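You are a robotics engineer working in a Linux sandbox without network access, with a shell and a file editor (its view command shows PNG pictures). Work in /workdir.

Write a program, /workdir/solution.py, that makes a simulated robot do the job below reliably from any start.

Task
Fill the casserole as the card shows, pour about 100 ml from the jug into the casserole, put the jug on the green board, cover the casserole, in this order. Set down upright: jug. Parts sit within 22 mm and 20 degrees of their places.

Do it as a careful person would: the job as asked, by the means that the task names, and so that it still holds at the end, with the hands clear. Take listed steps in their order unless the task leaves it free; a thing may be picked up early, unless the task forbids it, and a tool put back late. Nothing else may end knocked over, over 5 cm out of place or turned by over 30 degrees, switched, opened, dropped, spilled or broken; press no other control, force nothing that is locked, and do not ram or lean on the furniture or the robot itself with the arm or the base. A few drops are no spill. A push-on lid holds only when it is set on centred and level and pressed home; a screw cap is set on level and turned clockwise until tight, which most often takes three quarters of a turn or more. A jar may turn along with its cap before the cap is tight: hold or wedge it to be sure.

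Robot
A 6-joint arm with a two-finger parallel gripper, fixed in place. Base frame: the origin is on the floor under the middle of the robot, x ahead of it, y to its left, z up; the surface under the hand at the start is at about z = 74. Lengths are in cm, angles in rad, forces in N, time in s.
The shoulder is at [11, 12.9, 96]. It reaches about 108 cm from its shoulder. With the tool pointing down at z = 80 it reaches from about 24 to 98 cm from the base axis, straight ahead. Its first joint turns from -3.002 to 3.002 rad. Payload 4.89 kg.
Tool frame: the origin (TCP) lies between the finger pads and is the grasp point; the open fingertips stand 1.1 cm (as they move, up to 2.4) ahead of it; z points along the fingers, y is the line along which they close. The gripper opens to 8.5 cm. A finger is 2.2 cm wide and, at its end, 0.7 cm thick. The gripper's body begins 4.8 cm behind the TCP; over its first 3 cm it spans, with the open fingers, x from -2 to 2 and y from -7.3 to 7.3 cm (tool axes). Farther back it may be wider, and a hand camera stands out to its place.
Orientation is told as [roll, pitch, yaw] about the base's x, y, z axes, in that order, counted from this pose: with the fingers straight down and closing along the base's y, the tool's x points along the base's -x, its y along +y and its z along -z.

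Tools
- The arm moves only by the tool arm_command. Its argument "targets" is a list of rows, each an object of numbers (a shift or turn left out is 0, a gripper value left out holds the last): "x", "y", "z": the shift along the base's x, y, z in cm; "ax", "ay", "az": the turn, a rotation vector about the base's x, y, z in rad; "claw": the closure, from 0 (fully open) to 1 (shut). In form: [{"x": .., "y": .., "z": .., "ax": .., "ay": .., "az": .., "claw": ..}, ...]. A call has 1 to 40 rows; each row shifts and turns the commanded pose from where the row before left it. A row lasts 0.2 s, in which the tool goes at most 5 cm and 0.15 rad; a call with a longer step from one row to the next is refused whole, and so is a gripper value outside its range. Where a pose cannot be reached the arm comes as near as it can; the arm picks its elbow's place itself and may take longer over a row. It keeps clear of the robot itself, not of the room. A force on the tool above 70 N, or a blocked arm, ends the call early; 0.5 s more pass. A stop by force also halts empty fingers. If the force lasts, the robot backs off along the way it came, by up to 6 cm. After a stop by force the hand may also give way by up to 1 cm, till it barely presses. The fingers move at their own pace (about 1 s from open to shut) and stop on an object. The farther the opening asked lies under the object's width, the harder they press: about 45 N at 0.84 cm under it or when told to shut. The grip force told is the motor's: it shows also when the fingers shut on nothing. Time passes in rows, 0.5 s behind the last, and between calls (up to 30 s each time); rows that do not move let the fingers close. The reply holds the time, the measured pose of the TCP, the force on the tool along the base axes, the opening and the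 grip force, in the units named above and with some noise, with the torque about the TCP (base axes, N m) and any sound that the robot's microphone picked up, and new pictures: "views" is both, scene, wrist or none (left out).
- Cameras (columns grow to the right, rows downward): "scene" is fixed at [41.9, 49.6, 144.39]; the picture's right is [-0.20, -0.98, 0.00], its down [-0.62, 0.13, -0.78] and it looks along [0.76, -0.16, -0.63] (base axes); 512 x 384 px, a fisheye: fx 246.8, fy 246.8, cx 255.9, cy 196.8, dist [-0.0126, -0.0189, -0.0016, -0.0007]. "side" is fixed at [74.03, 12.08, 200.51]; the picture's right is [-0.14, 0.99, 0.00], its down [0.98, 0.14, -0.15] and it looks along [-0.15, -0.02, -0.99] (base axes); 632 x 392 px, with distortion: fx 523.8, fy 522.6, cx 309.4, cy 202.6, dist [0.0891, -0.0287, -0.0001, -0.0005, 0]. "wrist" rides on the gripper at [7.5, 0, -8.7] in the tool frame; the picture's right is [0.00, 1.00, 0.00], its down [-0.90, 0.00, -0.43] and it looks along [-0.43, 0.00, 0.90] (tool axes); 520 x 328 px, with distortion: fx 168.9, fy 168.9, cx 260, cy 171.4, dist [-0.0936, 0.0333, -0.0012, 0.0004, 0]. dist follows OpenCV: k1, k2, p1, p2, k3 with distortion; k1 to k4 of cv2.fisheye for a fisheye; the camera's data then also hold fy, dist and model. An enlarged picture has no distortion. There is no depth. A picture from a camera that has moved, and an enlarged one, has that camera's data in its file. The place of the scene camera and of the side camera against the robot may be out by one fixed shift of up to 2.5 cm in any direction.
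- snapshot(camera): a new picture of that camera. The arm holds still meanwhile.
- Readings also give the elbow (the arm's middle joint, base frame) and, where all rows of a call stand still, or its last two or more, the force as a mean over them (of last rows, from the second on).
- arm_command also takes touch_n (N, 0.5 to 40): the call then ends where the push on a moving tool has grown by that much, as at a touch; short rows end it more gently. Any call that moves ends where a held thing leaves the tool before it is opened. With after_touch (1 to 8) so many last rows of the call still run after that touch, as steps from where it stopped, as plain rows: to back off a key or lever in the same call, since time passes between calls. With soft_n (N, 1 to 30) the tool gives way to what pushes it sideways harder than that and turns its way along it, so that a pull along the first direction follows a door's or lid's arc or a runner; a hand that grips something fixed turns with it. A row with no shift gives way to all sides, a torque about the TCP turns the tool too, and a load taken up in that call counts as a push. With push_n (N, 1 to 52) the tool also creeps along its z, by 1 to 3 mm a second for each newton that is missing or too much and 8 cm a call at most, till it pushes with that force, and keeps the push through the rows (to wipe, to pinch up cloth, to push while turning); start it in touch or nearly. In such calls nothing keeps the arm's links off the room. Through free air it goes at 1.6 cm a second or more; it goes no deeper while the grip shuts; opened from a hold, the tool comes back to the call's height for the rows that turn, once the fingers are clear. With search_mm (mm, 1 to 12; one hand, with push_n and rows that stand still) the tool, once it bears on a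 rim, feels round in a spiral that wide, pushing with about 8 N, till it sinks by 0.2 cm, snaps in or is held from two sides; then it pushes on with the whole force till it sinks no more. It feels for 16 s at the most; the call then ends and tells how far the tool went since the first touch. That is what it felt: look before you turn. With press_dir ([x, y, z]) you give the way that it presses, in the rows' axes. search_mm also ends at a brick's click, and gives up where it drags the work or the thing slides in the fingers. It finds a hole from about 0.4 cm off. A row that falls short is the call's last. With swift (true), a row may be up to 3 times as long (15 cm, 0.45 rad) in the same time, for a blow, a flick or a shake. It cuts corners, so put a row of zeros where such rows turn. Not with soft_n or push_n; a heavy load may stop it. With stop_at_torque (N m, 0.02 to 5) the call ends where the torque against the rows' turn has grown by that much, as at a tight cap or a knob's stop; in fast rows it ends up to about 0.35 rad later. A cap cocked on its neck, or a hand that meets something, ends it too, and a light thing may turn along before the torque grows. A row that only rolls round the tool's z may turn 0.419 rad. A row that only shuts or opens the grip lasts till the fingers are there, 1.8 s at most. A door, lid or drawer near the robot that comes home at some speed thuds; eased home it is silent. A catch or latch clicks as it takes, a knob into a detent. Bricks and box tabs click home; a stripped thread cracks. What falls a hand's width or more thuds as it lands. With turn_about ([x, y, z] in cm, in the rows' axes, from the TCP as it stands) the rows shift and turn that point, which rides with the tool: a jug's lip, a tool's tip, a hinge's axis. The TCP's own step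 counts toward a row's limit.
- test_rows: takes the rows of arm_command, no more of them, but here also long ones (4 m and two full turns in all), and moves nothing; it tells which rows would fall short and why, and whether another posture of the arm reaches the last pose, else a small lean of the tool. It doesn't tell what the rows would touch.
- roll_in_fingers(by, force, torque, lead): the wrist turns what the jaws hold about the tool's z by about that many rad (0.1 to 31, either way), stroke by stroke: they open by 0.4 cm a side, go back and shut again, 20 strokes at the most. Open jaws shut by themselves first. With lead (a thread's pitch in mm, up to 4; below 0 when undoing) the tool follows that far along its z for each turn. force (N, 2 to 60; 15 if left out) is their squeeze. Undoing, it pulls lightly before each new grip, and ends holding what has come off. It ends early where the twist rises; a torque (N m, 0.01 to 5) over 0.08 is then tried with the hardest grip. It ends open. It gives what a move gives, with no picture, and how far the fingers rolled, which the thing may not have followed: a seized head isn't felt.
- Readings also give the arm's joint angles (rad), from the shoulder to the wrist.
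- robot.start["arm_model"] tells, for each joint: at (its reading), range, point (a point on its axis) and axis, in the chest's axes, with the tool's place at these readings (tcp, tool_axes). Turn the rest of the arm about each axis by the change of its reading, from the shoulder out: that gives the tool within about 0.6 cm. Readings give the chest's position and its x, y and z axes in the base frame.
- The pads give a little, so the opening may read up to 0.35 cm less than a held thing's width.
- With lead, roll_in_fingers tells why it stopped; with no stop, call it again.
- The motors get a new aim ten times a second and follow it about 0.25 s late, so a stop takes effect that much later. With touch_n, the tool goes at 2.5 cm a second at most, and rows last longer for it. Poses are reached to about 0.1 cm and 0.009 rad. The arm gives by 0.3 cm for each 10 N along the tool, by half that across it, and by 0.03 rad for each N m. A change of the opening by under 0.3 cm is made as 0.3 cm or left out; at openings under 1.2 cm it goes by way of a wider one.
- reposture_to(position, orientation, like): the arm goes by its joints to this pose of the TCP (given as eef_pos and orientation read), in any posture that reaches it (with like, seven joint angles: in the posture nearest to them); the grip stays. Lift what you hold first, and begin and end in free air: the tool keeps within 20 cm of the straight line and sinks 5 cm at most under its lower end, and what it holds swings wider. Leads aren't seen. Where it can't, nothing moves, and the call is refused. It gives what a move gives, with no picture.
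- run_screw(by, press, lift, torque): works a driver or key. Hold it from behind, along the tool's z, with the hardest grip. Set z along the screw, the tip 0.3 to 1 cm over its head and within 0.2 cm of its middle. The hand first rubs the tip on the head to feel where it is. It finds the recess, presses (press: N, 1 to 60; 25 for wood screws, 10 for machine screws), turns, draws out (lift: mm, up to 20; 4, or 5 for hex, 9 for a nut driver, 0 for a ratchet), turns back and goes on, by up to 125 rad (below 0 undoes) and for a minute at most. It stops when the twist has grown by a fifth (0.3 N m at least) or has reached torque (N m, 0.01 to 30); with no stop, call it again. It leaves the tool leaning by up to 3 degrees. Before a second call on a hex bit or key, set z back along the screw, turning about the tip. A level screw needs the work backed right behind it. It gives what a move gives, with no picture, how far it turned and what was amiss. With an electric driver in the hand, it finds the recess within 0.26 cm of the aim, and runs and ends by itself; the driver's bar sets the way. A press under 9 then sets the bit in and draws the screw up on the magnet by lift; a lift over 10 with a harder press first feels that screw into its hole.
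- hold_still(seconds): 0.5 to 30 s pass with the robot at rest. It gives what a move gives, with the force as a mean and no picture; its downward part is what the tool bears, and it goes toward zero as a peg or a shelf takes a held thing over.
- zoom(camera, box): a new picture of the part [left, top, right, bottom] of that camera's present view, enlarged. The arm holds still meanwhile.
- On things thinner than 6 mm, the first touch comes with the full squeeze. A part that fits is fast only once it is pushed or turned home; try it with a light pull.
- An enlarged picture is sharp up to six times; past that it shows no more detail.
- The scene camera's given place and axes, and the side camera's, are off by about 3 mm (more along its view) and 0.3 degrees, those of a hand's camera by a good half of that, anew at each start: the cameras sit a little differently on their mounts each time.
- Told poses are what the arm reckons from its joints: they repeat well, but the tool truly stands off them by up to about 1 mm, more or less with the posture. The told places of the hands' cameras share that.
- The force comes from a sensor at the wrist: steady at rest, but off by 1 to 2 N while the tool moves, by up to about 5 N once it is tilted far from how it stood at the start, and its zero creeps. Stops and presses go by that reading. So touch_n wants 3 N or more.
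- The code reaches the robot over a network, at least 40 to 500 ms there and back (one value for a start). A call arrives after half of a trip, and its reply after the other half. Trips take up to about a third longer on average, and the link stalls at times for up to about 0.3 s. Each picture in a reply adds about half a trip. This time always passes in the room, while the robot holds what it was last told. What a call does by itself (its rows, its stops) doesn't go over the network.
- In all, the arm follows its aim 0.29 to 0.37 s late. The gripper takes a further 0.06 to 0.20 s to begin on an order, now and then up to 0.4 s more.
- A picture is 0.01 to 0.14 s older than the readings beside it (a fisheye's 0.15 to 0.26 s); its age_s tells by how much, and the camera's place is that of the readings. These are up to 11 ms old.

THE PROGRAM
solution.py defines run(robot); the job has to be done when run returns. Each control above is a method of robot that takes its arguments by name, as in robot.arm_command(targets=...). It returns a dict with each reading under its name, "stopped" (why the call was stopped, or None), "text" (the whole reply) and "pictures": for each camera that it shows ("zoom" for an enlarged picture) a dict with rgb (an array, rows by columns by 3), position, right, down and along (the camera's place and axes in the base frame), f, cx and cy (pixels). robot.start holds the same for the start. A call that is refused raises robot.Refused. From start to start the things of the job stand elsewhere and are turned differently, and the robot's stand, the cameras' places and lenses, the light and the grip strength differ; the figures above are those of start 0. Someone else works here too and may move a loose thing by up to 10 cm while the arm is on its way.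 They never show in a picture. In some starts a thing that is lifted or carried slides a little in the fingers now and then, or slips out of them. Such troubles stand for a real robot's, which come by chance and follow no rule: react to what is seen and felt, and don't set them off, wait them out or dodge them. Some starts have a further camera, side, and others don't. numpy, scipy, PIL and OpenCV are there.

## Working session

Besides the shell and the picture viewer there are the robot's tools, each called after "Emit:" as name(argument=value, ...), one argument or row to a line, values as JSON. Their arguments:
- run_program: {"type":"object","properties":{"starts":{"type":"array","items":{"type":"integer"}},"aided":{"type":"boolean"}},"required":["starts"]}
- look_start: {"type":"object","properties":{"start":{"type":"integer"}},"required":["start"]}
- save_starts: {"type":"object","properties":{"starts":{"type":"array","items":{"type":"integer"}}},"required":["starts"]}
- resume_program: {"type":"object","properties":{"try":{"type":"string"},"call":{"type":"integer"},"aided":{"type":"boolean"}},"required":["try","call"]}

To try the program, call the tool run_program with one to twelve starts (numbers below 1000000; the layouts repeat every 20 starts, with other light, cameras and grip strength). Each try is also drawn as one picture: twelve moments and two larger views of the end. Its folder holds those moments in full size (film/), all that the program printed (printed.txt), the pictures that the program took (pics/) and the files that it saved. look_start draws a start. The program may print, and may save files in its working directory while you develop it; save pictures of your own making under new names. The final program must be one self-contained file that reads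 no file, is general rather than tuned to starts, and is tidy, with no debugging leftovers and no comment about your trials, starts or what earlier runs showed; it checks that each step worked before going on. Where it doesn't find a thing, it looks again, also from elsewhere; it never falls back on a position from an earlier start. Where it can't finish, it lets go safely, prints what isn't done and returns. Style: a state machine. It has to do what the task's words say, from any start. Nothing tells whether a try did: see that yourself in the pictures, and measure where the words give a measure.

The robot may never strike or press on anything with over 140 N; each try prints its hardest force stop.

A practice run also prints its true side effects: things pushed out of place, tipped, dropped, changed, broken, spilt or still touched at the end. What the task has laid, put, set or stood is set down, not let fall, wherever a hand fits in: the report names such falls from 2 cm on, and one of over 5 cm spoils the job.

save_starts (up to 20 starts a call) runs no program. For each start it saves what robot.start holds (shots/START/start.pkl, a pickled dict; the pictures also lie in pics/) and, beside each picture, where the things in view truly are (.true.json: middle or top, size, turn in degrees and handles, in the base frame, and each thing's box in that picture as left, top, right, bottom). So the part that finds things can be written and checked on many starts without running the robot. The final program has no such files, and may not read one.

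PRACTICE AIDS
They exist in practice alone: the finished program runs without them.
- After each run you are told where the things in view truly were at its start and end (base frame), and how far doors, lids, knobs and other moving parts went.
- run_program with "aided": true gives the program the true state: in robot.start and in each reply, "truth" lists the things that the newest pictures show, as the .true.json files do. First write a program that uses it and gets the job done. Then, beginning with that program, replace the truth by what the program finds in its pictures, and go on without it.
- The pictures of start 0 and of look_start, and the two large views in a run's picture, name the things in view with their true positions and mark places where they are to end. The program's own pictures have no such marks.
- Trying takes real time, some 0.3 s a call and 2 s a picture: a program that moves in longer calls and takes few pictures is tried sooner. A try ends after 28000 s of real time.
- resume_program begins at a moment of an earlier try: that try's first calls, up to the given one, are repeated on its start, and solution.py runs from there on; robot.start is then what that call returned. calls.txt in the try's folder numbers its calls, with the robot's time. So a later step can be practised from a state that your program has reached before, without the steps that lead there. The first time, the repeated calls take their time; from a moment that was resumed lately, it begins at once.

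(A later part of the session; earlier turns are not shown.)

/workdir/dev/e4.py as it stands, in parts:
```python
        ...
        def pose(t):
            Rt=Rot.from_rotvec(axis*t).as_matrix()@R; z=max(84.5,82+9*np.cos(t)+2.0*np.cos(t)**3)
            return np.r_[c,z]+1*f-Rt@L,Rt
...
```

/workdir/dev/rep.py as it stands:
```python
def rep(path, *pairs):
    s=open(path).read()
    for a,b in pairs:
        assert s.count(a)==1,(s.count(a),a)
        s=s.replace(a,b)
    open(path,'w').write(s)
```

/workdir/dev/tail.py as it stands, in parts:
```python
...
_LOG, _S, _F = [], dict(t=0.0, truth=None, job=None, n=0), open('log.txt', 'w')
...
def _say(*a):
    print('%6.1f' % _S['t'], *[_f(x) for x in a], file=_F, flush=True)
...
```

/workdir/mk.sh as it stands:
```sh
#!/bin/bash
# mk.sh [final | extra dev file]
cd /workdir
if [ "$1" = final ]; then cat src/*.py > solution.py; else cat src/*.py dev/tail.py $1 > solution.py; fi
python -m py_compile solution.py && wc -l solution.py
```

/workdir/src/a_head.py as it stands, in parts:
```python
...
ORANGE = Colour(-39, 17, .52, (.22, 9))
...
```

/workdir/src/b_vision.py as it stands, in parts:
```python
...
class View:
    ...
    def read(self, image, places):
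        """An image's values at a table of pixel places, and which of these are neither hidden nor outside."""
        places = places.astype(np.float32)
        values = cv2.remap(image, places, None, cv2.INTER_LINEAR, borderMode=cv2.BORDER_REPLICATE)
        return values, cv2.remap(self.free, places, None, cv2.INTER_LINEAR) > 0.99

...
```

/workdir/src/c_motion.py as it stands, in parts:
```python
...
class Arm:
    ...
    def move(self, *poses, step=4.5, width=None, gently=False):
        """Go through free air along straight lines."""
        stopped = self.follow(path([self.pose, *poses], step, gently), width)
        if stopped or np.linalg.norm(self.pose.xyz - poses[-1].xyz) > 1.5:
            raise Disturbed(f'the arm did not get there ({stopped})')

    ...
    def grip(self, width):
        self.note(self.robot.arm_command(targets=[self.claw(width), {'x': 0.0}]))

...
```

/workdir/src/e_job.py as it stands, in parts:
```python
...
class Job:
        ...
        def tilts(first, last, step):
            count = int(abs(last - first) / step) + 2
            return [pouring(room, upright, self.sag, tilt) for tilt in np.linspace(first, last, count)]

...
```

Emit:
run_program(
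  starts=[15,16,17,18,19,3,4,5],
  aided=true,
)

```text
start 15: the program ran to its end; ended at 617 s after 329 calls; force stops 0; side effects: none; picture: runs/017_start15/film.png
truly, at the start (base frame, cm): casserole middle [66.0, -39.9, 78.3], turned -134.0 degrees; seared beef joint middle [19.1, -61.5, 76.7], turned 58.0 degrees; seared beef joint middle [26.6, -50.9, 76.7], turned 52.0 degrees; carrot chunk middle [39.0, -79.6, 76.2], turned 111.0 degrees; carrot chunk middle [42.7, -74.3, 76.2], turned 58.0 degrees; carrot chunk middle [46.4, -69.1, 76.2], turned -162.0 degrees; carrot chunk middle [50.2, -63.9, 76.2], turned 107.0 degrees; carrot chunk middle [33.9, -75.9, 76.2], turned 100.0 degrees; potato half middle [28.7, -72.2, 76.0], turned 146.0 degrees; potato half middle [32.5, -67.0, 76.0], turned -124.0 degrees; potato half middle [36.2, -61.8, 76.0], turned 170.0 degrees; potato half middle [39.9, -56.6, 76.0], turned 91.0 degrees; potato half middle [45.0, -60.3, 76.0], turned 161.0 degrees; peeled shallot middle [37.6, -70.7, 76.4], turned 61.0 degrees; peeled shallot middle [41.3, -65.5, 76.4], turned 142.0 degrees; carrot round middle [23.3, -68.3, 75.4], turned 168.0 degrees
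truly, at the end (base frame, cm): casserole middle [66.0, -39.9, 78.3], turned -134.0 degrees; seared beef joint middle [68.6, -42.0, 76.4], turned 45.0 degrees; seared beef joint middle [63.5, -37.7, 76.4], turned 46.0 degrees; carrot chunk middle [74.6, -41.9, 75.9], turned 165.0 degrees; carrot chunk middle [74.5, -37.3, 75.9], turned 138.0 degrees; carrot chunk middle [68.1, -31.1, 75.9], turned 154.0 degrees; carrot chunk middle [63.5, -31.2, 75.9], turned 89.0 degrees; carrot chunk middle [72.1, -33.4, 75.9], turned 36.0 degrees; potato half middle [68.5, -48.4, 75.8], turned 105.0 degrees; potato half middle [64.0, -48.5, 75.8], turned -100.0 degrees; potato half middle [57.3, -42.5, 75.8], turned -163.0 degrees; potato half middle [57.3, -37.7, 75.8], turned 163.0 degrees; potato half middle [59.8, -46.5, 75.8], turned -137.0 degrees; peeled shallot middle [72.4, -45.9, 76.2], turned 84.0 degrees; peeled shallot middle [59.5, -33.6, 76.2], turned 160.0 degrees; carrot round middle [66.7, -43.6, 78.9], turned -166.0 degrees
195 again: the fingers met something over the carrot chunk
Done: filled, 102 ml poured, the jug on the board, the lid on.

start 16: the program ran to its end; ended at 633 s after 305 calls; force stops 0; side effects: none; picture: runs/017_start16/film.png
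truly, at the start (base frame, cm): casserole middle [69.3, 27.4, 78.3], turned -89.0 degrees; seared beef joint middle [55.7, -3.0, 76.7], turned -34.0 degrees; seared beef joint middle [66.0, -10.8, 76.7], turned -39.0 degrees; carrot chunk middle [37.1, -22.4, 76.2], turned 20.0 degrees; carrot chunk middle [42.2, -26.2, 76.2], turned -34.0 degrees; carrot chunk middle [47.3, -30.1, 76.2], turned 106.0 degrees; carrot chunk middle [52.4, -34.0, 76.2], turned 16.0 degrees; carrot chunk middle [40.9, -17.4, 76.2], turned 8.0 degrees; potato half middle [44.7, -12.3, 76.0], turned 54.0 degrees; potato half middle [49.8, -16.2, 76.0], turned 144.0 degrees; potato half middle [54.9, -20.0, 76.0], turned 79.0 degrees; potato half middle [60.0, -23.9, 76.0], turned -1.0 degrees; potato half middle [56.2, -28.9, 76.0], turned 70.0 degrees; peeled shallot middle [46.0, -21.2, 76.4], turned -31.0 degrees; peeled shallot middle [51.1, -25.1, 76.4], turned 50.0 degrees; carrot round middle [48.7, -7.0, 75.4], turned 76.0 degrees
truly, at the end (base frame, cm): casserole middle [69.3, 27.4, 78.3], turned -89.0 degrees; seared beef joint middle [66.1, 27.3, 76.4], turned -90.0 degrees; seared beef joint middle [72.7, 27.5, 76.4], turned -89.0 degrees; carrot chunk middle [64.8, 35.0, 75.9], turned -5.0 degrees; carrot chunk middle [69.2, 36.2, 75.9], turned -87.0 degrees; carrot chunk middle [73.7, 35.1, 75.9], turned -157.0 degrees; carrot chunk middle [77.0, 32.1, 75.9], turned 53.0 degrees; carrot chunk middle [61.6, 31.7, 75.9], turned 6.0 degrees; potato half middle [61.8, 22.8, 75.8], turned 34.0 degrees; potato half middle [65.2, 19.5, 75.8], turned -117.0 degrees; potato half middle [69.7, 18.4, 75.8], turned 92.0 degrees; potato half middle [77.2, 23.1, 75.8], turned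 -26.0 degrees; potato half middle [74.2, 19.8, 75.8], turned 123.0 degrees; peeled shallot middle [60.4, 27.2, 76.2], turned -2.0 degrees; peeled shallot middle [78.2, 27.5, 76.2], turned 77.0 degrees; carrot round middle [66.2, 29.6, 78.9], turned 80.0 degrees
Done: filled, 101 ml poured, the jug on the board, the lid on.

start 17: the program ran to its end; ended at 673 s after 303 calls; force stops 0; side effects: none; picture: runs/017_start17/film.png
truly, at the start (base frame, cm): casserole middle [70.1, -42.1, 78.3], turned -138.0 degrees; seared beef joint middle [28.9, -50.5, 76.7], turned -12.0 degrees; seared beef joint middle [41.5, -53.8, 76.7], turned -17.0 degrees; carrot chunk middle [19.1, -75.5, 76.2], turned 42.0 degrees; carrot chunk middle [25.3, -77.1, 76.2], turned -11.0 degrees; carrot chunk middle [31.4, -78.8, 76.2], turned 128.0 degrees; carrot chunk middle [37.6, -80.4, 76.2], turned 38.0 degrees; carrot chunk middle [20.7, -69.4, 76.2], turned 31.0 degrees; potato half middle [22.3, -63.3, 76.0], turned 76.0 degrees; potato half middle [28.5, -65.0, 76.0], turned 167.0 degrees; potato half middle [34.7, -66.6, 76.0], turned 101.0 degrees; potato half middle [40.9, -68.3, 76.0], turned 21.0 degrees; potato half middle [39.2, -74.3, 76.0], turned 92.0 degrees; peeled shallot middle [26.9, -71.0, 76.4], turned -8.0 degrees; peeled shallot middle [33.1, -72.7, 76.4], turned 72.0 degrees; carrot round middle [24.0, -56.8, 75.4], turned 98.0 degrees
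truly, at the end (base frame, cm): casserole middle [70.1, -42.1, 78.3], turned -138.0 degrees; seared beef joint middle [67.7, -39.9, 76.4], turned 41.0 degrees; seared beef joint middle [72.2, -44.8, 76.4], turned 41.0 degrees; carrot chunk middle [72.9, -33.5, 75.9], turned 14.0 degrees; carrot chunk middle [76.8, -36.2, 75.9], turned -74.0 degrees; carrot chunk middle [78.6, -40.4, 75.9], turned -149.0 degrees; carrot chunk middle [78.4, -44.8, 75.9], turned 88.0 degrees; carrot chunk middle [68.3, -33.2, 75.9], turned 31.0 degrees; potato half middle [61.4, -39.3, 75.8], turned 157.0 degrees; potato half middle [61.3, -44.1, 75.8], turned -168.0 degrees; potato half middle [63.7, -48.1, 75.8], turned 39.0 degrees; potato half middle [67.4, -50.7, 75.8], turned 73.0 degrees; potato half middle [71.9, -50.8, 75.8], turned 102.0 degrees; peeled shallot middle [64.0, -35.4, 76.2], turned 18.0 degrees; peeled shallot middle [76.0, -48.7, 76.2], turned 93.0 degrees; carrot round middle [69.6, -38.2, 78.9], turned 117.0 degrees
Done: filled, 102 ml poured, the jug on the board, the lid on.

start 18: the program ran to its end; ended at 535 s after 304 calls; force stops 0; side effects: none; picture: runs/017_start18/film.png
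truly, at the start (base frame, cm): casserole middle [60.8, -44.2, 78.3], turned -133.0 degrees; seared beef joint middle [13.4, -68.8, 76.7], turned 72.0 degrees; seared beef joint middle [18.1, -56.7, 76.7], turned 67.0 degrees; carrot chunk middle [37.2, -81.4, 76.2], turned 126.0 degrees; carrot chunk middle [39.5, -75.4, 76.2], turned 72.0 degrees; carrot chunk middle [41.8, -69.4, 76.2], turned -148.0 degrees; carrot chunk middle [44.1, -63.5, 76.2], turned 122.0 degrees; carrot chunk middle [31.3, -79.1, 76.2], turned 114.0 degrees; potato half middle [25.4, -76.8, 76.0], turned 160.0 degrees; potato half middle [27.8, -70.8, 76.0], turned -110.0 degrees; potato half middle [30.1, -64.9, 76.0], turned -175.0 degrees; potato half middle [32.4, -58.9, 76.0], turned 105.0 degrees; potato half middle [38.3, -61.2, 76.0], turned 175.0 degrees; peeled shallot middle [33.6, -73.1, 76.4], turned 75.0 degrees; peeled shallot middle [35.9, -67.1, 76.4], turned 156.0 degrees; carrot round middle [19.2, -74.4, 75.4], turned -178.0 degrees
truly, at the end (base frame, cm): casserole middle [60.8, -44.2, 78.3], turned -133.0 degrees; seared beef joint middle [63.4, -46.2, 76.4], turned 46.0 degrees; seared beef joint middle [58.3, -42.0, 76.4], turned 47.0 degrees; carrot chunk middle [69.2, -46.3, 75.9], turned -179.0 degrees; carrot chunk middle [69.1, -41.8, 75.9], turned 155.0 degrees; carrot chunk middle [62.9, -35.5, 75.9], turned 171.0 degrees; carrot chunk middle [58.2, -35.6, 75.9], turned 107.0 degrees; carrot chunk middle [67.0, -37.7, 75.9], turned 57.0 degrees; potato half middle [63.2, -52.7, 75.8], turned 104.0 degrees; potato half middle [58.8, -52.8, 75.8], turned -95.0 degrees; potato half middle [51.9, -42.2, 75.8], turned 164.0 degrees; potato half middle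 [52.0, -46.9, 75.8], turned -166.0 degrees; potato half middle [54.6, -51.0, 75.8], turned -135.0 degrees; peeled shallot middle [67.0, -50.2, 76.2], turned 101.0 degrees; peeled shallot middle [54.1, -38.0, 76.2], turned 180.0 degrees; carrot round middle [61.5, -47.8, 78.9], turned -179.0 degrees
Done: filled, 100 ml poured, the jug on the board, the lid on.

start 19: the program ran to its end; ended at 381 s after 206 calls; force stops 0; side effects: none; picture: runs/017_start19/film.png
truly, at the start (base frame, cm): casserole middle [67.8, 13.3, 78.3], turned -90.0 degrees; seared beef joint middle [47.5, -29.1, 76.7], turned 59.0 degrees; seared beef joint middle [54.9, -18.3, 76.7], turned 53.0 degrees; carrot chunk middle [67.8, -46.7, 76.2], turned 113.0 degrees; carrot chunk middle [71.4, -41.5, 76.2], turned 59.0 degrees; carrot chunk middle [75.1, -36.2, 76.2], turned -161.0 degrees; carrot chunk middle [78.7, -30.9, 76.2], turned 108.0 degrees; carrot chunk middle [62.6, -43.2, 76.2], turned 101.0 degrees; potato half middle [57.4, -39.6, 76.0], turned 147.0 degrees; potato half middle [61.0, -34.3, 76.0], turned -123.0 degrees; potato half middle [64.7, -29.0, 76.0], turned 171.0 degrees; potato half middle [68.3, -23.8, 76.0], turned 92.0 degrees; potato half middle [73.5, -27.3, 76.0], turned 162.0 degrees; peeled shallot middle [66.2, -37.9, 76.4], turned 62.0 degrees; peeled shallot middle [69.9, -32.6, 76.4], turned 143.0 degrees; carrot round middle [51.9, -35.8, 75.4], turned 169.0 degrees
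truly, at the end (base frame, cm): casserole middle [67.8, 13.3, 78.3], turned -90.0 degrees; seared beef joint middle [64.5, 13.6, 76.4], turned 89.0 degrees; seared beef joint middle [71.1, 13.2, 76.4], turned 90.0 degrees; carrot chunk middle [72.3, 20.9, 75.9], turned -151.0 degrees; carrot chunk middle [63.4, 21.0, 75.9], turned 31.0 degrees; carrot chunk middle [75.5, 17.8, 75.9], turned -104.0 degrees; carrot chunk middle [67.9, 22.2, 75.9], turned 41.0 degrees; carrot chunk middle [60.1, 17.7, 75.9], turned 108.0 degrees; potato half middle [67.9, 4.3, 75.8], turned 88.0 degrees; potato half middle [60.1, 8.8, 75.8], turned -157.0 degrees; potato half middle [72.4, 5.6, 75.8], turned 119.0 degrees; potato half middle [63.5, 5.5, 75.8], turned 63.0 degrees; potato half middle [75.5, 8.8, 75.8], turned 148.0 degrees; peeled shallot middle [76.6, 13.3, 76.2], turned 95.0 degrees; peeled shallot middle [76.9, -32.1, 76.2], turned 70.0 degrees; carrot round middle [51.9, -35.8, 75.4], turned 169.0 degrees
343 again: the arm did not get there (stopped in row 5: the held thing left the tool; the commanded pose is now the measured one)
e []
             ~~~~~~~~~~~^^^^^^^^^^^^^^^^^^^^^^^^^^
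  File "solution.py", line 999, in swing_takes
    tilts = [piece.tilt] + [piece.tilt - np.pi] * (piece.kind.colour is ORANGE) + [-np.pi] * (piece.tilt == np.pi)
                                                                                  ~~~~~~~~~^~~~~~~~~~~~~~~~~~~~~~~
TypeError: can't multiply sequence by non-int of type 'numpy.bool'

start 3: the program ran to its end; ended at 215 s after 116 calls; force stops 0; side effects: none; picture: runs/017_start3/film.png
truly, at the start (base frame, cm): casserole middle [68.6, 18.2, 78.3], turned -92.0 degrees; seared beef joint middle [40.9, -22.3, 76.7], turned 82.0 degrees; seared beef joint middle [43.3, -9.6, 76.7], turned 77.0 degrees; carrot chunk middle [66.6, -30.3, 76.2], turned 136.0 degrees; carrot chunk middle [67.8, -24.1, 76.2], turned 83.0 degrees; carrot chunk middle [68.9, -17.8, 76.2], turned -137.0 degrees; carrot chunk middle [70.1, -11.5, 76.2], turned 132.0 degrees; carrot chunk middle [60.4, -29.2, 76.2], turned 125.0 degrees; potato half middle [54.2, -28.0, 76.0], turned 171.0 degrees; potato half middle [55.4, -21.7, 76.0], turned -99.0 degrees; potato half middle [56.6, -15.4, 76.0], turned -165.0 degrees; potato half middle [57.8, -9.1, 76.0], turned 115.0 degrees; potato half middle [63.9, -10.3, 76.0], turned -174.0 degrees; peeled shallot middle [61.6, -22.9, 76.4], turned 86.0 degrees; peeled shallot middle [62.8, -16.6, 76.4], turned 167.0 degrees; carrot round middle [47.6, -26.8, 75.4], turned -167.0 degrees
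truly, at the end (base frame, cm): casserole middle [68.6, 18.2, 78.3], turned -92.0 degrees; seared beef joint middle [72.0, 18.1, 76.4], turned 90.0 degrees; seared beef joint middle [65.4, 18.1, 76.4], turned 88.0 degrees; carrot chunk middle [76.4, 22.3, 75.9], turned -168.0 degrees; carrot chunk middle [63.5, -31.1, 76.2], turned -31.0 degrees; carrot chunk middle [73.3, 25.6, 75.9], turned -64.0 degrees; carrot chunk middle [68.9, 26.9, 75.9], turned -125.0 degrees; carrot chunk middle [64.4, 26.1, 75.9], turned 92.0 degrees; potato half middle [54.2, -28.0, 76.0], turned 171.0 degrees; potato half middle [55.4, -21.7, 76.0], turned -99.0 degrees; potato half middle [56.6, -15.4, 76.0], turned -165.0 degrees; potato half middle [57.8, -9.1, 76.0], turned 115.0 degrees; potato half middle [63.9, -10.3, 76.0], turned -174.0 degrees; peeled shallot middle [61.6, -22.9, 76.4], turned 86.0 degrees; peeled shallot middle [62.8, -16.6, 76.4], turned 167.0 degrees; carrot round middle [47.6, -26.8, 75.4], turned -167.0 degrees
149 again: the arm did not get there (stopped in row 5: the held thing left the tool; the commanded pose is now the measured one)
e []
             ~~~~~~~~~~~^^^^^^^^^^^^^^^^^^^^^^^^^^
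  File "solution.py", line 999, in swing_takes
    tilts = [piece.tilt] + [piece.tilt - np.pi] * (piece.kind.colour is ORANGE) + [-np.pi] * (piece.tilt == np.pi)
                                                                                  ~~~~~~~~~^~~~~~~~~~~~~~~~~~~~~~~
TypeError: can't multiply sequence by non-int of type 'numpy.bool'

start 4: the program ran to its end; ended at 421 s after 231 calls; force stops 0; side effects: none; picture: runs/017_start4/film.png
truly, at the start (base frame, cm): casserole middle [63.5, -53.6, 78.3], turned -138.0 degrees; seared beef joint middle [13.4, -63.2, 76.7], turned 44.0 degrees; seared beef joint middle [23.3, -54.8, 76.7], turned 38.0 degrees; carrot chunk middle [28.4, -85.6, 76.2], turned 97.0 degrees; carrot chunk middle [33.2, -81.4, 76.2], turned 44.0 degrees; carrot chunk middle [38.1, -77.3, 76.2], turned -176.0 degrees; carrot chunk middle [43.0, -73.2, 76.2], turned 93.0 degrees; carrot chunk middle [24.3, -80.8, 76.2], turned 86.0 degrees; potato half middle [20.2, -76.0, 76.0], turned 132.0 degrees; potato half middle [25.1, -71.8, 76.0], turned -138.0 degrees; potato half middle [29.9, -67.7, 76.0], turned 156.0 degrees; potato half middle [34.8, -63.6, 76.0], turned 76.0 degrees; potato half middle [38.9, -68.4, 76.0], turned 147.0 degrees; peeled shallot middle [29.2, -76.6, 76.4], turned 47.0 degrees; peeled shallot middle [34.0, -72.5, 76.4], turned 128.0 degrees; carrot round middle [15.9, -70.9, 75.4], turned 154.0 degrees
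truly, at the end (base frame, cm): casserole middle [63.5, -53.6, 78.3], turned -138.0 degrees; seared beef joint middle [66.0, -55.9, 76.4], turned 42.0 degrees; seared beef joint middle [61.2, -51.2, 76.4], turned 43.0 degrees; carrot chunk middle [71.9, -56.3, 75.9], turned 151.0 degrees; carrot chunk middle [72.3, -51.7, 75.9], turned 134.0 degrees; carrot chunk middle [70.1, -47.6, 75.9], turned 113.0 degrees; carrot chunk middle [61.6, -45.0, 75.9], turned 79.0 degrees; carrot chunk middle [66.2, -45.1, 75.9], turned 59.0 degrees; potato half middle [61.0, -62.2, 75.8], turned 69.0 degrees; potato half middle [57.1, -59.8, 75.8], turned -134.0 degrees; potato half middle [54.7, -55.8, 75.8], turned -169.0 degrees; potato half middle [55.0, -50.9, 75.8], turned 161.0 degrees; potato half middle [65.5, -62.4, 75.8], turned 104.0 degrees; peeled shallot middle [69.5, -60.2, 76.2], turned 72.0 degrees; peeled shallot middle [48.8, -76.0, 75.5], turned -159.0 degrees; carrot round middle [15.9, -70.9, 75.4], turned 154.0 degrees
97 again: the arm did not get there (stopped in row 5: the held thing left the tool; the commanded pose is now the measured one)
390 again: the arm did not get there (stopped in row 4: the held thing left the tool; the commanded pose is now the measured one)
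e []
             ~~~~~~~~~~~^^^^^^^^^^^^^^^^^^^^^^^^^^
  File "solution.py", line 999, in swing_takes
    tilts = [piece.tilt] + [piece.tilt - np.pi] * (piece.kind.colour is ORANGE) + [-np.pi] * (piece.tilt == np.pi)
                                                                                  ~~~~~~~~~^~~~~~~~~~~~~~~~~~~~~~~
TypeError: can't multiply sequence by non-int of type 'numpy.bool'

start 5: the program ran to its end; ended at 629 s after 344 calls; force stops 0; side effects: none; picture: runs/017_start5/film.png
truly, at the start (base frame, cm): casserole middle [67.1, 8.9, 78.3], turned -93.0 degrees; seared beef joint middle [90.8, -41.6, 76.7], turned -162.0 degrees; seared beef joint middle [78.2, -45.0, 76.7], turned -167.0 degrees; carrot chunk middle [86.9, -15.0, 76.2], turned -108.0 degrees; carrot chunk middle [80.7, -16.7, 76.2], turned -161.0 degrees; carrot chunk middle [74.5, -18.4, 76.2], turned -22.0 degrees; carrot chunk middle [68.3, -20.0, 76.2], turned -112.0 degrees; carrot chunk middle [88.5, -21.1, 76.2], turned -120.0 degrees; potato half middle [90.1, -27.2, 76.0], turned -74.0 degrees; potato half middle [84.0, -28.9, 76.0], turned 17.0 degrees; potato half middle [77.8, -30.5, 76.0], turned -49.0 degrees; potato half middle [71.6, -32.2, 76.0], turned -129.0 degrees; potato half middle [70.0, -26.1, 76.0], turned -58.0 degrees; peeled shallot middle [82.3, -22.8, 76.4], turned -158.0 degrees; peeled shallot middle [76.1, -24.4, 76.4], turned -78.0 degrees; carrot round middle [91.9, -33.7, 75.4], turned -52.0 degrees
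truly, at the end (base frame, cm): casserole middle [67.1, 8.9, 78.3], turned -93.0 degrees; seared beef joint middle [63.7, 9.1, 76.4], turned -93.0 degrees; seared beef joint middle [70.3, 8.9, 76.4], turned -91.0 degrees; carrot chunk middle [71.9, 16.4, 75.9], turned -19.0 degrees; carrot chunk middle [67.5, 17.8, 75.9], turned -62.0 degrees; carrot chunk middle [63.0, 17.0, 75.9], turned -70.0 degrees; carrot chunk middle [59.6, 13.9, 75.9], turned -128.0 degrees; carrot chunk middle [74.8, 13.0, 75.9], turned -78.0 degrees; potato half middle [74.6, 4.0, 75.8], turned -32.0 degrees; potato half middle [71.2, 1.2, 75.8], turned -60.0 degrees; potato half middle [66.8, 0.0, 75.8], turned -89.0 degrees; potato half middle [62.3, 1.3, 75.8], turned -124.0 degrees; potato half middle [59.2, 4.9, 75.8], turned 28.0 degrees; peeled shallot middle [75.9, 8.5, 76.2], turned -145.0 degrees; peeled shallot middle [58.2, 9.5, 76.2], turned -55.0 degrees; carrot round middle [70.0, 6.6, 78.9], turned -40.0 degrees
130 again: something is in the way of the carrot chunk for place 4
Done: filled, 95 ml poured, the jug on the board, the lid on.
```

```bash
cd /workdir && python - <<'E'
exec(open('/workdir/dev/rep.py').read())
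rep('/workdir/src/d_plan.py',
("""    tilts = [piece.tilt] + [piece.tilt - np.pi] * (piece.kind.colour is ORANGE) + [-np.pi] * (piece.tilt == np.pi)
    options = []
""","""    tilts, options = [piece.tilt], []
    if piece.kind.colour is ORANGE:
        tilts.append(piece.tilt - np.pi)
    elif piece.tilt == np.pi:
        tilts.append(-np.pi)
"""))
E
python dev/an.py 017; cat dev/tailog.sh; head -c 600 runs/017_start19/calls.txt
```

```text
== 017_start3 end t 
   tilted: pic 24 t154 carrot chunk [63.5, -31.1, 76.2] tilt 92 yaw -31.0
    149.4 ! the arm did not get there (stopped in row 5: the held thin | take_piece  [ 67.87 -24.08  88.01] y-21 p-0 r-0 w2.44/2.52 0.0N [ 0.2  0.7 -
    215.2 Traceback (most recent call last): | choose_piece  [64.36 26.   88.04] y-61 p-0 r0 w3.56/3.58 0.0N [-0.1  1.   0. ]
   worst piece: off 54.1 cm, turn 82, tilt 92
== 017_start4 end t 
   tilted: pic 56 t395 peeled shallot [48.8, -76.0, 75.5] tilt 86 yaw -159.0
     97.3 ! the arm did not get there (stopped in row 5: the held thin | take_piece  [ 28.5  -85.63  88.04] y-76 p0 r0 w2.52/2.52 0.0N [0.6 0.6 0. ] 
    390.1 ! the arm did not get there (stopped in row 4: the held thin | place_piece  [ 45.31 -60.32  88.02] y-59 p0 r-1 w2.63/2.63 0.2N [ 0.7  0.1 -0
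    420.9 Traceback (most recent call last): | choose_piece  [ 64.94 -66.78  89.21] y-61 p0 r0 w8.51/8.51 0.0N [ 0.1  0.4 -0.
   worst piece: off 49.9 cm, turn 4, tilt 86
== 017_start5 end t  628.8 
    129.8 ! something is in the way of the carrot chunk for place 4 | place_piece  [71.92 16.41 79.18] y57 p0 r-0 w2.76/2.52 7.3N [-0.2  0.2  0.6] 
   worst piece: off 0.2 cm, turn 4, tilt 0
== 017_start15 end t  616.4 
    194.9 ! the fingers met something over the carrot chunk | take_piece  [ 50.27 -63.9   79.74] y-55 p0 r-0 w4.72/4.72 0.1N [1.2 0.6 1.2]
   worst piece: off 0.3 cm, turn 4, tilt 0
== 017_start16 end t  633.0 
   worst piece: off 0.3 cm, turn 3, tilt 0
== 017_start17 end t  671.8 
   worst piece: off 0.3 cm, turn 5, tilt 0
== 017_start18 end t  534.5 
   worst piece: off 0.3 cm, turn 8, tilt 0
== 017_start19 end t 
   tilted: pic 48 t348 peeled shallot [76.9, -32.1, 76.2] tilt 113 yaw 70.0
    343.4 ! the arm did not get there (stopped in row 5: the held thin | take_piece  [ 69.8  -32.62  88.04] y-27 p-0 r0 w2.60/2.63 0.0N [-0.5  0.7  0
    380.6 Traceback (most recent call last): | choose_piece  [76.64 13.25 88.08] y0 p0 r-0 w3.72/3.66 0.0N [ 0.3  1.2 -0.1] 
   worst piece: off 50.6 cm, turn 7, tilt 113
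#!/bin/bash
# tailog.sh RUN FROM TO [pattern to drop] : log lines in a time span
awk -v a=$2 -v b=$3 '$1+0>=a && $1+0<=b' /workdir/runs/$1/log.txt | grep -v "${4:-  pic }" | cut -c1-${W:-150}
1 1.1 s arm_command
2 1.3 s snapshot
3 1.6 s zoom
4 4.6 s arm_command
5 4.7 s zoom
6 6.5 s arm_command
7 6.6 s snapshot
8 9.0 s arm_command
9 9.1 s snapshot
10 10.7 s arm_command
11 14.1 s arm_command
12 17.8 s arm_command
13 17.9 s zoom
14 23.7 s arm_command
15 23.8 s zoom
16 27.4 s arm_command
17 27.5 s snapshot
18 30.8 s arm_command
19 30.9 s zoom
20 39.3 s arm_command
21 39.4 s zoom
22 41.2 s arm_command
23 43.7 s arm_command
24 43.8 s zoom
25 46.5 s arm_command
26 48.2 s arm_command
27 50.9 s arm_command
28 51.0 s snapshot
29 52.4 s arm_command
30 56.7 s arm_command
31 58.2 s arm_command
```

```bash
cd /workdir && W=190 dev/tailog.sh 017_start5 122 160 | head -40; echo; W=190 dev/tailog.sh 017_start15 188 200; echo; grep -n "wine_level\|STATE pour\|STATE gauge" runs/017_start5/log.txt
```

```text
 124.7   # [71.78 16.4  87.97] y57 p-0 r-0 w2.76/2.52 6.6N [ 0.1 -0.1 -0.4] 
 124.7      track_pot -> [66.91  8.96] z74.01 y-93 q0.99
 126.5   # [71.9  16.41 80.84] y57 p0 r-0 w2.76/2.52 7.1N [-0.4  0.   0. ] 
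 128.7   # [71.93 16.41 79.21] y57 p0 r-0 w2.76/2.52 7.0N [-0.3  0.3  0.6] stopped in row 8: the force on the tool changed by as much as was asked; the commanded pose now lies on the row's l
 129.8   # [71.92 16.41 79.18] y57 p0 r-0 w2.76/2.52 7.3N [-0.2  0.2  0.6] stopped in row 3: the force on the tool changed by as much as was asked; the commanded pose now lies on the row's l
 129.8 DISTURBED something is in the way of the carrot chunk for place 4
 129.8 STATE recover
 131.9   # [71.82 16.4  88.05] y57 p-0 r0 w2.76/2.52 6.8N [ 0.   0.  -0.8] 
 131.9 STATE decide
 131.9 STATE set_aside
 135.9   # [ 79.01 -43.88  88.01] y20 p-0 r0 w2.76/2.52 7.4N [ 0.   0.5 -0.3] 
 137.3   # [ 78.98 -43.95  81.16] y20 p0 r-0 w2.76/2.52 6.8N [-0.2  0.3  0.2] 
 139.6   # [ 79.01 -43.97  79.41] y20 p0 r-0 w2.76/2.52 7.1N [-0.1  0.   1.2] stopped in row 9: the force on the tool changed by as much as was asked; the commanded pose now lies on the row'
 140.7   # [ 78.99 -43.98  79.41] y19 p0 r-0 w2.76/2.52 6.8N [-0.4 -0.3  0.8] stopped in row 3: the force on the tool changed by as much as was asked; the commanded pose now lies on the row'
 142.2   # [ 78.99 -43.99  79.4 ] y19 p-0 r0 w3.52/3.52 0.0N [-0.2  0.3  0.2] 
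 143.8   # [ 79.01 -44.    87.99] y19 p-0 r0 w3.52/3.52 0.0N [-0.4 -0.3 -0.5] 
 143.8 STATE decide
 143.8 STATE examine_piece
 147.2   # [74.21  2.67 89.19] y11 p0 r0 w8.52/8.52 0.1N [ 0.  -0.3  0.2] 
 149.1   # [76.37 13.41 89.24] y11 p-0 r-0 w8.52/8.52 0.0N [-0.6 -0.4  0.1] 
 151.0   # [70.49 22.69 89.11] y11 p0 r-0 w8.52/8.52 0.0N [ 0.2 -0.3  0. ] 
 151.0      fit_tumbled -> None
 151.0 STATE decide
 151.0 STATE count_pieces
 156.2   # [ 78.51 -29.05 106.84] y-22 p-3 r0 w8.52/8.52 0.0N [-0.4  0.7 -0.6] 
 156.2      find_board -> [ 81.26 -30.21] z74.81 y105 q0.95
 156.2      find_pieces -> [potato half[ 69.91 -26.01] z74.81 y119 q0.98, potato half[ 71.54 -32.09] z74.81 y53 q0.97, carrot round[ 91.78 -33.69] z74.81 y0 q0.97, potato half[ 77.66 -30.44]
 156.2 STATE decide
 156.2 STATE examine_piece

 190.9   # [ 50.13 -63.93  88.04] y-55 p-0 r0 w4.72/4.72 0.1N [ 0.3  1.4 -0.1] 
 190.9      find_pieces -> [carrot chunk[ 50.25 -63.9 ] z74.85 y0 q0.96]
 193.1   # [ 50.28 -63.89  81.21] y-55 p0 r0 w4.72/4.72 0.1N [0.4 0.8 0.7] 
 194.9   # [ 50.27 -63.9   79.74] y-55 p0 r-0 w4.72/4.72 0.1N [1.2 0.6 1.2] stopped in row 6: the force on the tool changed by as much as was asked; the commanded pose now lies on the row's 
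 194.9 DISTURBED the fingers met something over the carrot chunk
 194.9 STATE recover
 196.5   # [ 50.27 -63.91  79.75] y-55 p0 r0 w5.52/5.52 0.1N [1.  0.5 0.3] 
 198.2   # [ 50.26 -63.86  88.05] y-55 p0 r0 w5.52/5.52 0.1N [ 0.9  0.9 -0.7] 
 198.2 STATE decide
 198.2 STATE count_pieces

517: 516.9      wine_level -> [74.13, 120.21]
521: 519.2      wine_level -> [74.13, 120.21]
525: 521.4      wine_level -> [74.17, 118.73]
529: 523.7      wine_level -> [74.17, 117.98]
533: 528.4 STATE gauge_wine
536: 532.6      wine_level -> [96.02, 118.73]
539: 532.6 STATE pour
544: 556.7 STATE gauge_wine
547: 561.5      wine_level -> [95.13, 33.39]
550: 561.5 STATE gauge_wine
553: 564.8      wine_level -> [95.65, 24.49]
556: 564.8 STATE gauge_wine
559: 567.4      wine_level -> [95.64, 23.75]
568: 576.3      wine_level -> [84.79, 2.23]
```

```bash
cd /workdir && sed -n 528,572p runs/017_start5/log.txt | cut -c1-150; W=260 dev/tailog.sh 017_start15 198 225 | grep -v "  # " | cut -c1-420
```

```text
 523.7      fit_wine -> [49.01 30.  ] z74.01 yNone q1.00
 523.7      wine_level -> [74.17, 117.98]
 525.8   # [49.1  30.24 79.62] y-96 p45 r-0 w5.32/4.30 35.0N [1.  1.2 0.4] 
 528.4   # [49.02 30.26 90.23] y-96 p45 r-0 w5.32/4.30 34.5N [ 0.4  0.7 -3.5] 
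 528.4 STATE decide
 528.4 STATE gauge_wine
 532.6   # [ 67.71  21.92 101.52] y-93 p45 r0 w5.32/4.30 34.5N [-0.1  1.  -3.3] 
 532.6    pic 82 read_held_jug
 532.6      wine_level -> [96.02, 118.73]
 532.6    pic 83 gauge_wine
 532.6      track_pot -> [66.91  8.8 ] z74.01 y-93 q0.90
 532.6 STATE pour
 537.2   # [66.88  7.22 86.78] y-93 p45 r0 w5.32/4.30 34.2N [ 0.5  0.4 -2.5] 
 546.0   # [66.98  8.83 86.12] y-93 p-18 r-0 w5.28/4.30 33.8N [-0.5  0.1 -1.6] 
 551.6   # [67.05  8.3  85.7 ] y-93 p-36 r-0 w5.28/4.30 34.2N [-0.8 -0.3 -0.9] 
 556.7   # [66.9   7.27 86.67] y-93 p45 r0 w5.32/4.30 34.4N [ 0.1  0.8 -1.8] 
 556.7 STATE gauge_wine
 561.5   # [ 67.79  24.91 101.49] y-93 p45 r-0 w5.32/4.30 34.5N [ 0.1  0.4 -2.2] 
 561.5    pic 84 read_held_jug
 561.5      wine_level -> [95.13, 33.39]
 561.5    pic 85 gauge_wine
 561.5      track_pot -> [66.91  8.92] z74.01 y-93 q0.96
 561.5 STATE gauge_wine
 564.8   # [ 67.38  15.99 101.51] y-93 p45 r-0 w5.32/4.30 34.3N [ 0.1  0.9 -2.2] 
 564.8    pic 86 read_held_jug
 564.8      wine_level -> [95.65, 24.49]
 564.8    pic 87 gauge_wine
 564.8      track_pot -> [67.    8.86] z74.01 y-93 q1.00
 564.8 STATE gauge_wine
 567.4   # [ 67.49  18.92 101.48] y-93 p45 r0 w5.32/4.30 34.4N [ 0.3  0.  -2.3] 
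 567.4    pic 88 read_held_jug
 567.4      wine_level -> [95.64, 23.75]
 567.4    pic 89 gauge_wine
 567.4      track_pot -> [66.91  8.8 ] z74.01 y-93 q0.94
 567.4 STATE put_jug
 572.5   # [ 81.26 -12.24 100.36] y-90 p45 r-0 w5.32/4.30 33.9N [ 0.3  1.4 -2. ] 
 572.5    pic 90 put_jug
 572.5      track_board -> [ 80.51 -29.14] z74.81 y106 q0.86
 576.3   # [ 81.23 -30.24  90.61] y-90 p45 r-0 w5.32/4.30 34.1N [ 0.   1.  -2.1] 
 576.3    pic 91 read_held_jug
 576.3      wine_level -> [84.79, 2.23]
 578.7   # [ 81.15 -30.22  82.08] y-90 p45 r0 w5.32/4.30 34.2N [ 0.   0.7 -1.6] 
 581.2   # [ 81.15 -30.26  80.87] y-90 p45 r0 w5.32/4.30 34.2N [0.4 0.4 0.1] stopped in row 9: the force on the tool changed by as much as was asked; 
 582.9   # [ 81.15 -30.26  80.87] y-90 p45 r0 w8.52/8.52 0.1N [ 0.2  0.7 -0.1] 
 584.9   # [ 81.11 -23.9   87.19] y-90 p45 r0 w8.52/8.52 0.1N [ 0.3  0.5 -0.7] 
 198.2 STATE decide
 198.2 STATE count_pieces
 200.7      find_board -> [ 33.75 -63.44] z74.85 y144 q0.95
 200.7      find_pieces -> [potato half[ 36.18 -61.71] z74.85 y171 q0.94, potato half[ 39.9  -56.54] z74.85 y87 q0.94, carrot round[ 23.15 -68.24] z74.85 y0 q0.92, potato half[ 32.4  -66.99] z74.85 y48 q0.91, potato half[ 45.05 -60.19] z74.85 y-19 q0.91, potat
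 200.7 STATE decide
 200.7 STATE examine_piece
 212.2      fit_tumbled -> carrot chunk[ 47.53 -65.41] z74.85 y-94 q0.87
 212.2 STATE decide
 212.2 STATE examine_piece
 221.9      fit_tumbled -> carrot round[ 34.52 -52.69] z74.85 y89 q0.87
 221.9 STATE decide
 221.9 STATE choose_piece
 221.9 STATE take_piece
```

```bash
cd /workdir && ./mk.sh
```

```text
1851 solution.py
```

Emit:
run_program(
  starts=[3,4,19],
  aided=true,
)

```text
start 3: the program ran to its end; ended at 662 s after 352 calls; force stops 0; side effects: none; picture: runs/018_start3/film.png
truly, at the start (base frame, cm): casserole middle [68.6, 18.2, 78.3], turned -92.0 degrees; seared beef joint middle [40.9, -22.3, 76.7], turned 82.0 degrees; seared beef joint middle [43.3, -9.6, 76.7], turned 77.0 degrees; carrot chunk middle [66.6, -30.3, 76.2], turned 136.0 degrees; carrot chunk middle [67.8, -24.1, 76.2], turned 83.0 degrees; carrot chunk middle [68.9, -17.8, 76.2], turned -137.0 degrees; carrot chunk middle [70.1, -11.5, 76.2], turned 132.0 degrees; carrot chunk middle [60.4, -29.2, 76.2], turned 125.0 degrees; potato half middle [54.2, -28.0, 76.0], turned 171.0 degrees; potato half middle [55.4, -21.7, 76.0], turned -99.0 degrees; potato half middle [56.6, -15.4, 76.0], turned -165.0 degrees; potato half middle [57.8, -9.1, 76.0], turned 115.0 degrees; potato half middle [63.9, -10.3, 76.0], turned -174.0 degrees; peeled shallot middle [61.6, -22.9, 76.4], turned 86.0 degrees; peeled shallot middle [62.8, -16.6, 76.4], turned 167.0 degrees; carrot round middle [47.6, -26.8, 75.4], turned -167.0 degrees
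truly, at the end (base frame, cm): casserole middle [68.6, 18.2, 78.3], turned -92.0 degrees; seared beef joint middle [72.1, 18.2, 76.4], turned 88.0 degrees; seared beef joint middle [65.4, 18.3, 76.4], turned 87.0 degrees; carrot chunk middle [76.4, 22.4, 75.9], turned -162.0 degrees; carrot chunk middle [69.0, 27.1, 75.9], turned -169.0 degrees; carrot chunk middle [64.4, 26.2, 75.9], turned 176.0 degrees; carrot chunk middle [73.3, 25.7, 75.9], turned -158.0 degrees; carrot chunk middle [60.9, 23.0, 75.9], turned 121.0 degrees; potato half middle [72.9, 10.6, 75.8], turned 116.0 degrees; potato half middle [60.8, 13.9, 75.8], turned 32.0 degrees; potato half middle [68.5, 9.1, 75.8], turned -92.0 degrees; potato half middle [64.0, 10.3, 75.8], turned -124.0 degrees; potato half middle [76.2, 13.6, 75.8], turned 146.0 degrees; peeled shallot middle [77.3, 18.0, 76.2], turned 107.0 degrees; peeled shallot middle [59.5, 18.4, 76.2], turned -179.0 degrees; carrot round middle [71.6, 15.9, 78.9], turned -141.0 degrees
101 again: the arm did not get there (stopped in row 5: the held thing left the tool; the commanded pose is now the measured one)
254 again: the fingers closed on no potato half
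Done: filled, 101 ml poured, the jug on the board, the lid on.

start 4: the program ran to its end; ended at 716 s after 385 calls; force stops 0; side effects: none; picture: runs/018_start4/film.png
truly, at the start (base frame, cm): casserole middle [63.5, -53.6, 78.3], turned -138.0 degrees; seared beef joint middle [13.4, -63.2, 76.7], turned 44.0 degrees; seared beef joint middle [23.3, -54.8, 76.7], turned 38.0 degrees; carrot chunk middle [28.4, -85.6, 76.2], turned 97.0 degrees; carrot chunk middle [33.2, -81.4, 76.2], turned 44.0 degrees; carrot chunk middle [38.1, -77.3, 76.2], turned -176.0 degrees; carrot chunk middle [43.0, -73.2, 76.2], turned 93.0 degrees; carrot chunk middle [24.3, -80.8, 76.2], turned 86.0 degrees; potato half middle [20.2, -76.0, 76.0], turned 132.0 degrees; potato half middle [25.1, -71.8, 76.0], turned -138.0 degrees; potato half middle [29.9, -67.7, 76.0], turned 156.0 degrees; potato half middle [34.8, -63.6, 76.0], turned 76.0 degrees; potato half middle [38.9, -68.4, 76.0], turned 147.0 degrees; peeled shallot middle [29.2, -76.6, 76.4], turned 47.0 degrees; peeled shallot middle [34.0, -72.5, 76.4], turned 128.0 degrees; carrot round middle [15.9, -70.9, 75.4], turned 154.0 degrees
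truly, at the end (base frame, cm): casserole middle [63.5, -53.6, 78.3], turned -138.0 degrees; seared beef joint middle [66.0, -56.0, 76.4], turned 41.0 degrees; seared beef joint middle [61.3, -51.3, 76.4], turned 44.0 degrees; carrot chunk middle [61.7, -44.9, 75.9], turned 177.0 degrees; carrot chunk middle [72.1, -56.3, 75.9], turned 98.0 degrees; carrot chunk middle [72.3, -51.7, 75.9], turned -96.0 degrees; carrot chunk middle [66.3, -45.0, 75.9], turned 48.0 degrees; carrot chunk middle [70.1, -47.6, 75.9], turned 26.0 degrees; potato half middle [61.0, -62.2, 75.8], turned 71.0 degrees; potato half middle [57.1, -59.9, 75.8], turned -129.0 degrees; potato half middle [54.8, -55.7, 75.8], turned -170.0 degrees; potato half middle [55.0, -51.0, 75.8], turned 162.0 degrees; potato half middle [65.6, -62.4, 75.8], turned 94.0 degrees; peeled shallot middle [69.6, -60.2, 76.2], turned 73.0 degrees; peeled shallot middle [57.5, -47.0, 76.2], turned 148.0 degrees; carrot round middle [64.0, -57.4, 78.9], turned -177.0 degrees
99 again: the arm did not get there (stopped in row 5: the held thing left the tool; the commanded pose is now the measured one)
Done: filled, 101 ml poured, the jug on the board, the lid on.

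start 19: the program ran to its end; ended at 599 s after 321 calls; force stops 0; side effects: none; picture: runs/018_start19/film.png
truly, at the start (base frame, cm): casserole middle [67.8, 13.3, 78.3], turned -90.0 degrees; seared beef joint middle [47.5, -29.1, 76.7], turned 59.0 degrees; seared beef joint middle [54.9, -18.3, 76.7], turned 53.0 degrees; carrot chunk middle [67.8, -46.7, 76.2], turned 113.0 degrees; carrot chunk middle [71.4, -41.5, 76.2], turned 59.0 degrees; carrot chunk middle [75.1, -36.2, 76.2], turned -161.0 degrees; carrot chunk middle [78.7, -30.9, 76.2], turned 108.0 degrees; carrot chunk middle [62.6, -43.2, 76.2], turned 101.0 degrees; potato half middle [57.4, -39.6, 76.0], turned 147.0 degrees; potato half middle [61.0, -34.3, 76.0], turned -123.0 degrees; potato half middle [64.7, -29.0, 76.0], turned 171.0 degrees; potato half middle [68.3, -23.8, 76.0], turned 92.0 degrees; potato half middle [73.5, -27.3, 76.0], turned 162.0 degrees; peeled shallot middle [66.2, -37.9, 76.4], turned 62.0 degrees; peeled shallot middle [69.9, -32.6, 76.4], turned 143.0 degrees; carrot round middle [51.9, -35.8, 75.4], turned 169.0 degrees
truly, at the end (base frame, cm): casserole middle [67.8, 13.3, 78.3], turned -90.0 degrees; seared beef joint middle [64.5, 13.5, 76.4], turned 89.0 degrees; seared beef joint middle [71.2, 13.3, 76.4], turned 89.0 degrees; carrot chunk middle [67.9, 22.4, 75.9], turned 59.0 degrees; carrot chunk middle [63.4, 21.0, 75.9], turned 31.0 degrees; carrot chunk middle [75.5, 17.8, 75.9], turned -103.0 degrees; carrot chunk middle [72.2, 20.9, 75.9], turned -169.0 degrees; carrot chunk middle [60.1, 17.8, 75.9], turned 106.0 degrees; potato half middle [63.4, 5.3, 75.8], turned -122.0 degrees; potato half middle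 [60.1, 8.8, 75.8], turned -148.0 degrees; potato half middle [72.4, 5.6, 75.8], turned 118.0 degrees; potato half middle [67.9, 4.4, 75.8], turned 90.0 degrees; potato half middle [75.5, 8.9, 75.8], turned 147.0 degrees; peeled shallot middle [58.8, 13.3, 76.2], turned 95.0 degrees; peeled shallot middle [76.6, 13.3, 76.2], turned 170.0 degrees; carrot round middle [64.7, 15.7, 78.9], turned 176.0 degrees
204 again: the fingers closed on no carrot chunk
Done: filled, 100 ml poured, the jug on the board, the lid on.
```

```bash
cd /workdir && cat > dev/x_drop.py <<'E'
import random as _rnd
def DEV(job):
    arm, room = job.arm, job.room
    rng = _rnd.Random(int(abs(arm.pose.xyz[0]) * 1000) + SEED)
    follow = arm.follow; n = [0]
    def f(poses, width=None, rest=1, **o):
        if isinstance(job.held, Kind) and not o and n[0] < MOST and len(poses) > 2 and rng.random() < RATE.get(job.held.name, 0.2) and poses[-1].xyz[2] > 87 and not job.move.put:
            k = rng.randint(max(2, len(poses) // 2), len(poses)) if _S['state'] == 'take_piece' else rng.randint(1, len(poses) if OVERPOT else max(1, len(poses) // 2))
            n[0] += 1
            w = arm.asked
            follow(poses[:k - 1] or poses[:1], None, 0)
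            follow(poses[k - 1:k] * 2, w + 1.6, 1); arm.grip(w)
            _say('FORCED DROP', job.held, arm.pose); print('drop', job.held.name, arm.pose.xyz.round(0))
            return 'forced'
        return follow(poses, width, rest, **o)
    arm.follow = f
    job.take_jug = lambda: None
SEED, MOST, OVERPOT = 0, 6, False
RATE = {'beef joint': 0.15, 'carrot chunk': 0.15, 'potato half': 0.25, 'shallot': 0.4, 'carrot round': 0.3, 'herb bundle': 0.4}
E
./mk.sh dev/x_drop.py
```

```text
1870 solution.py
```

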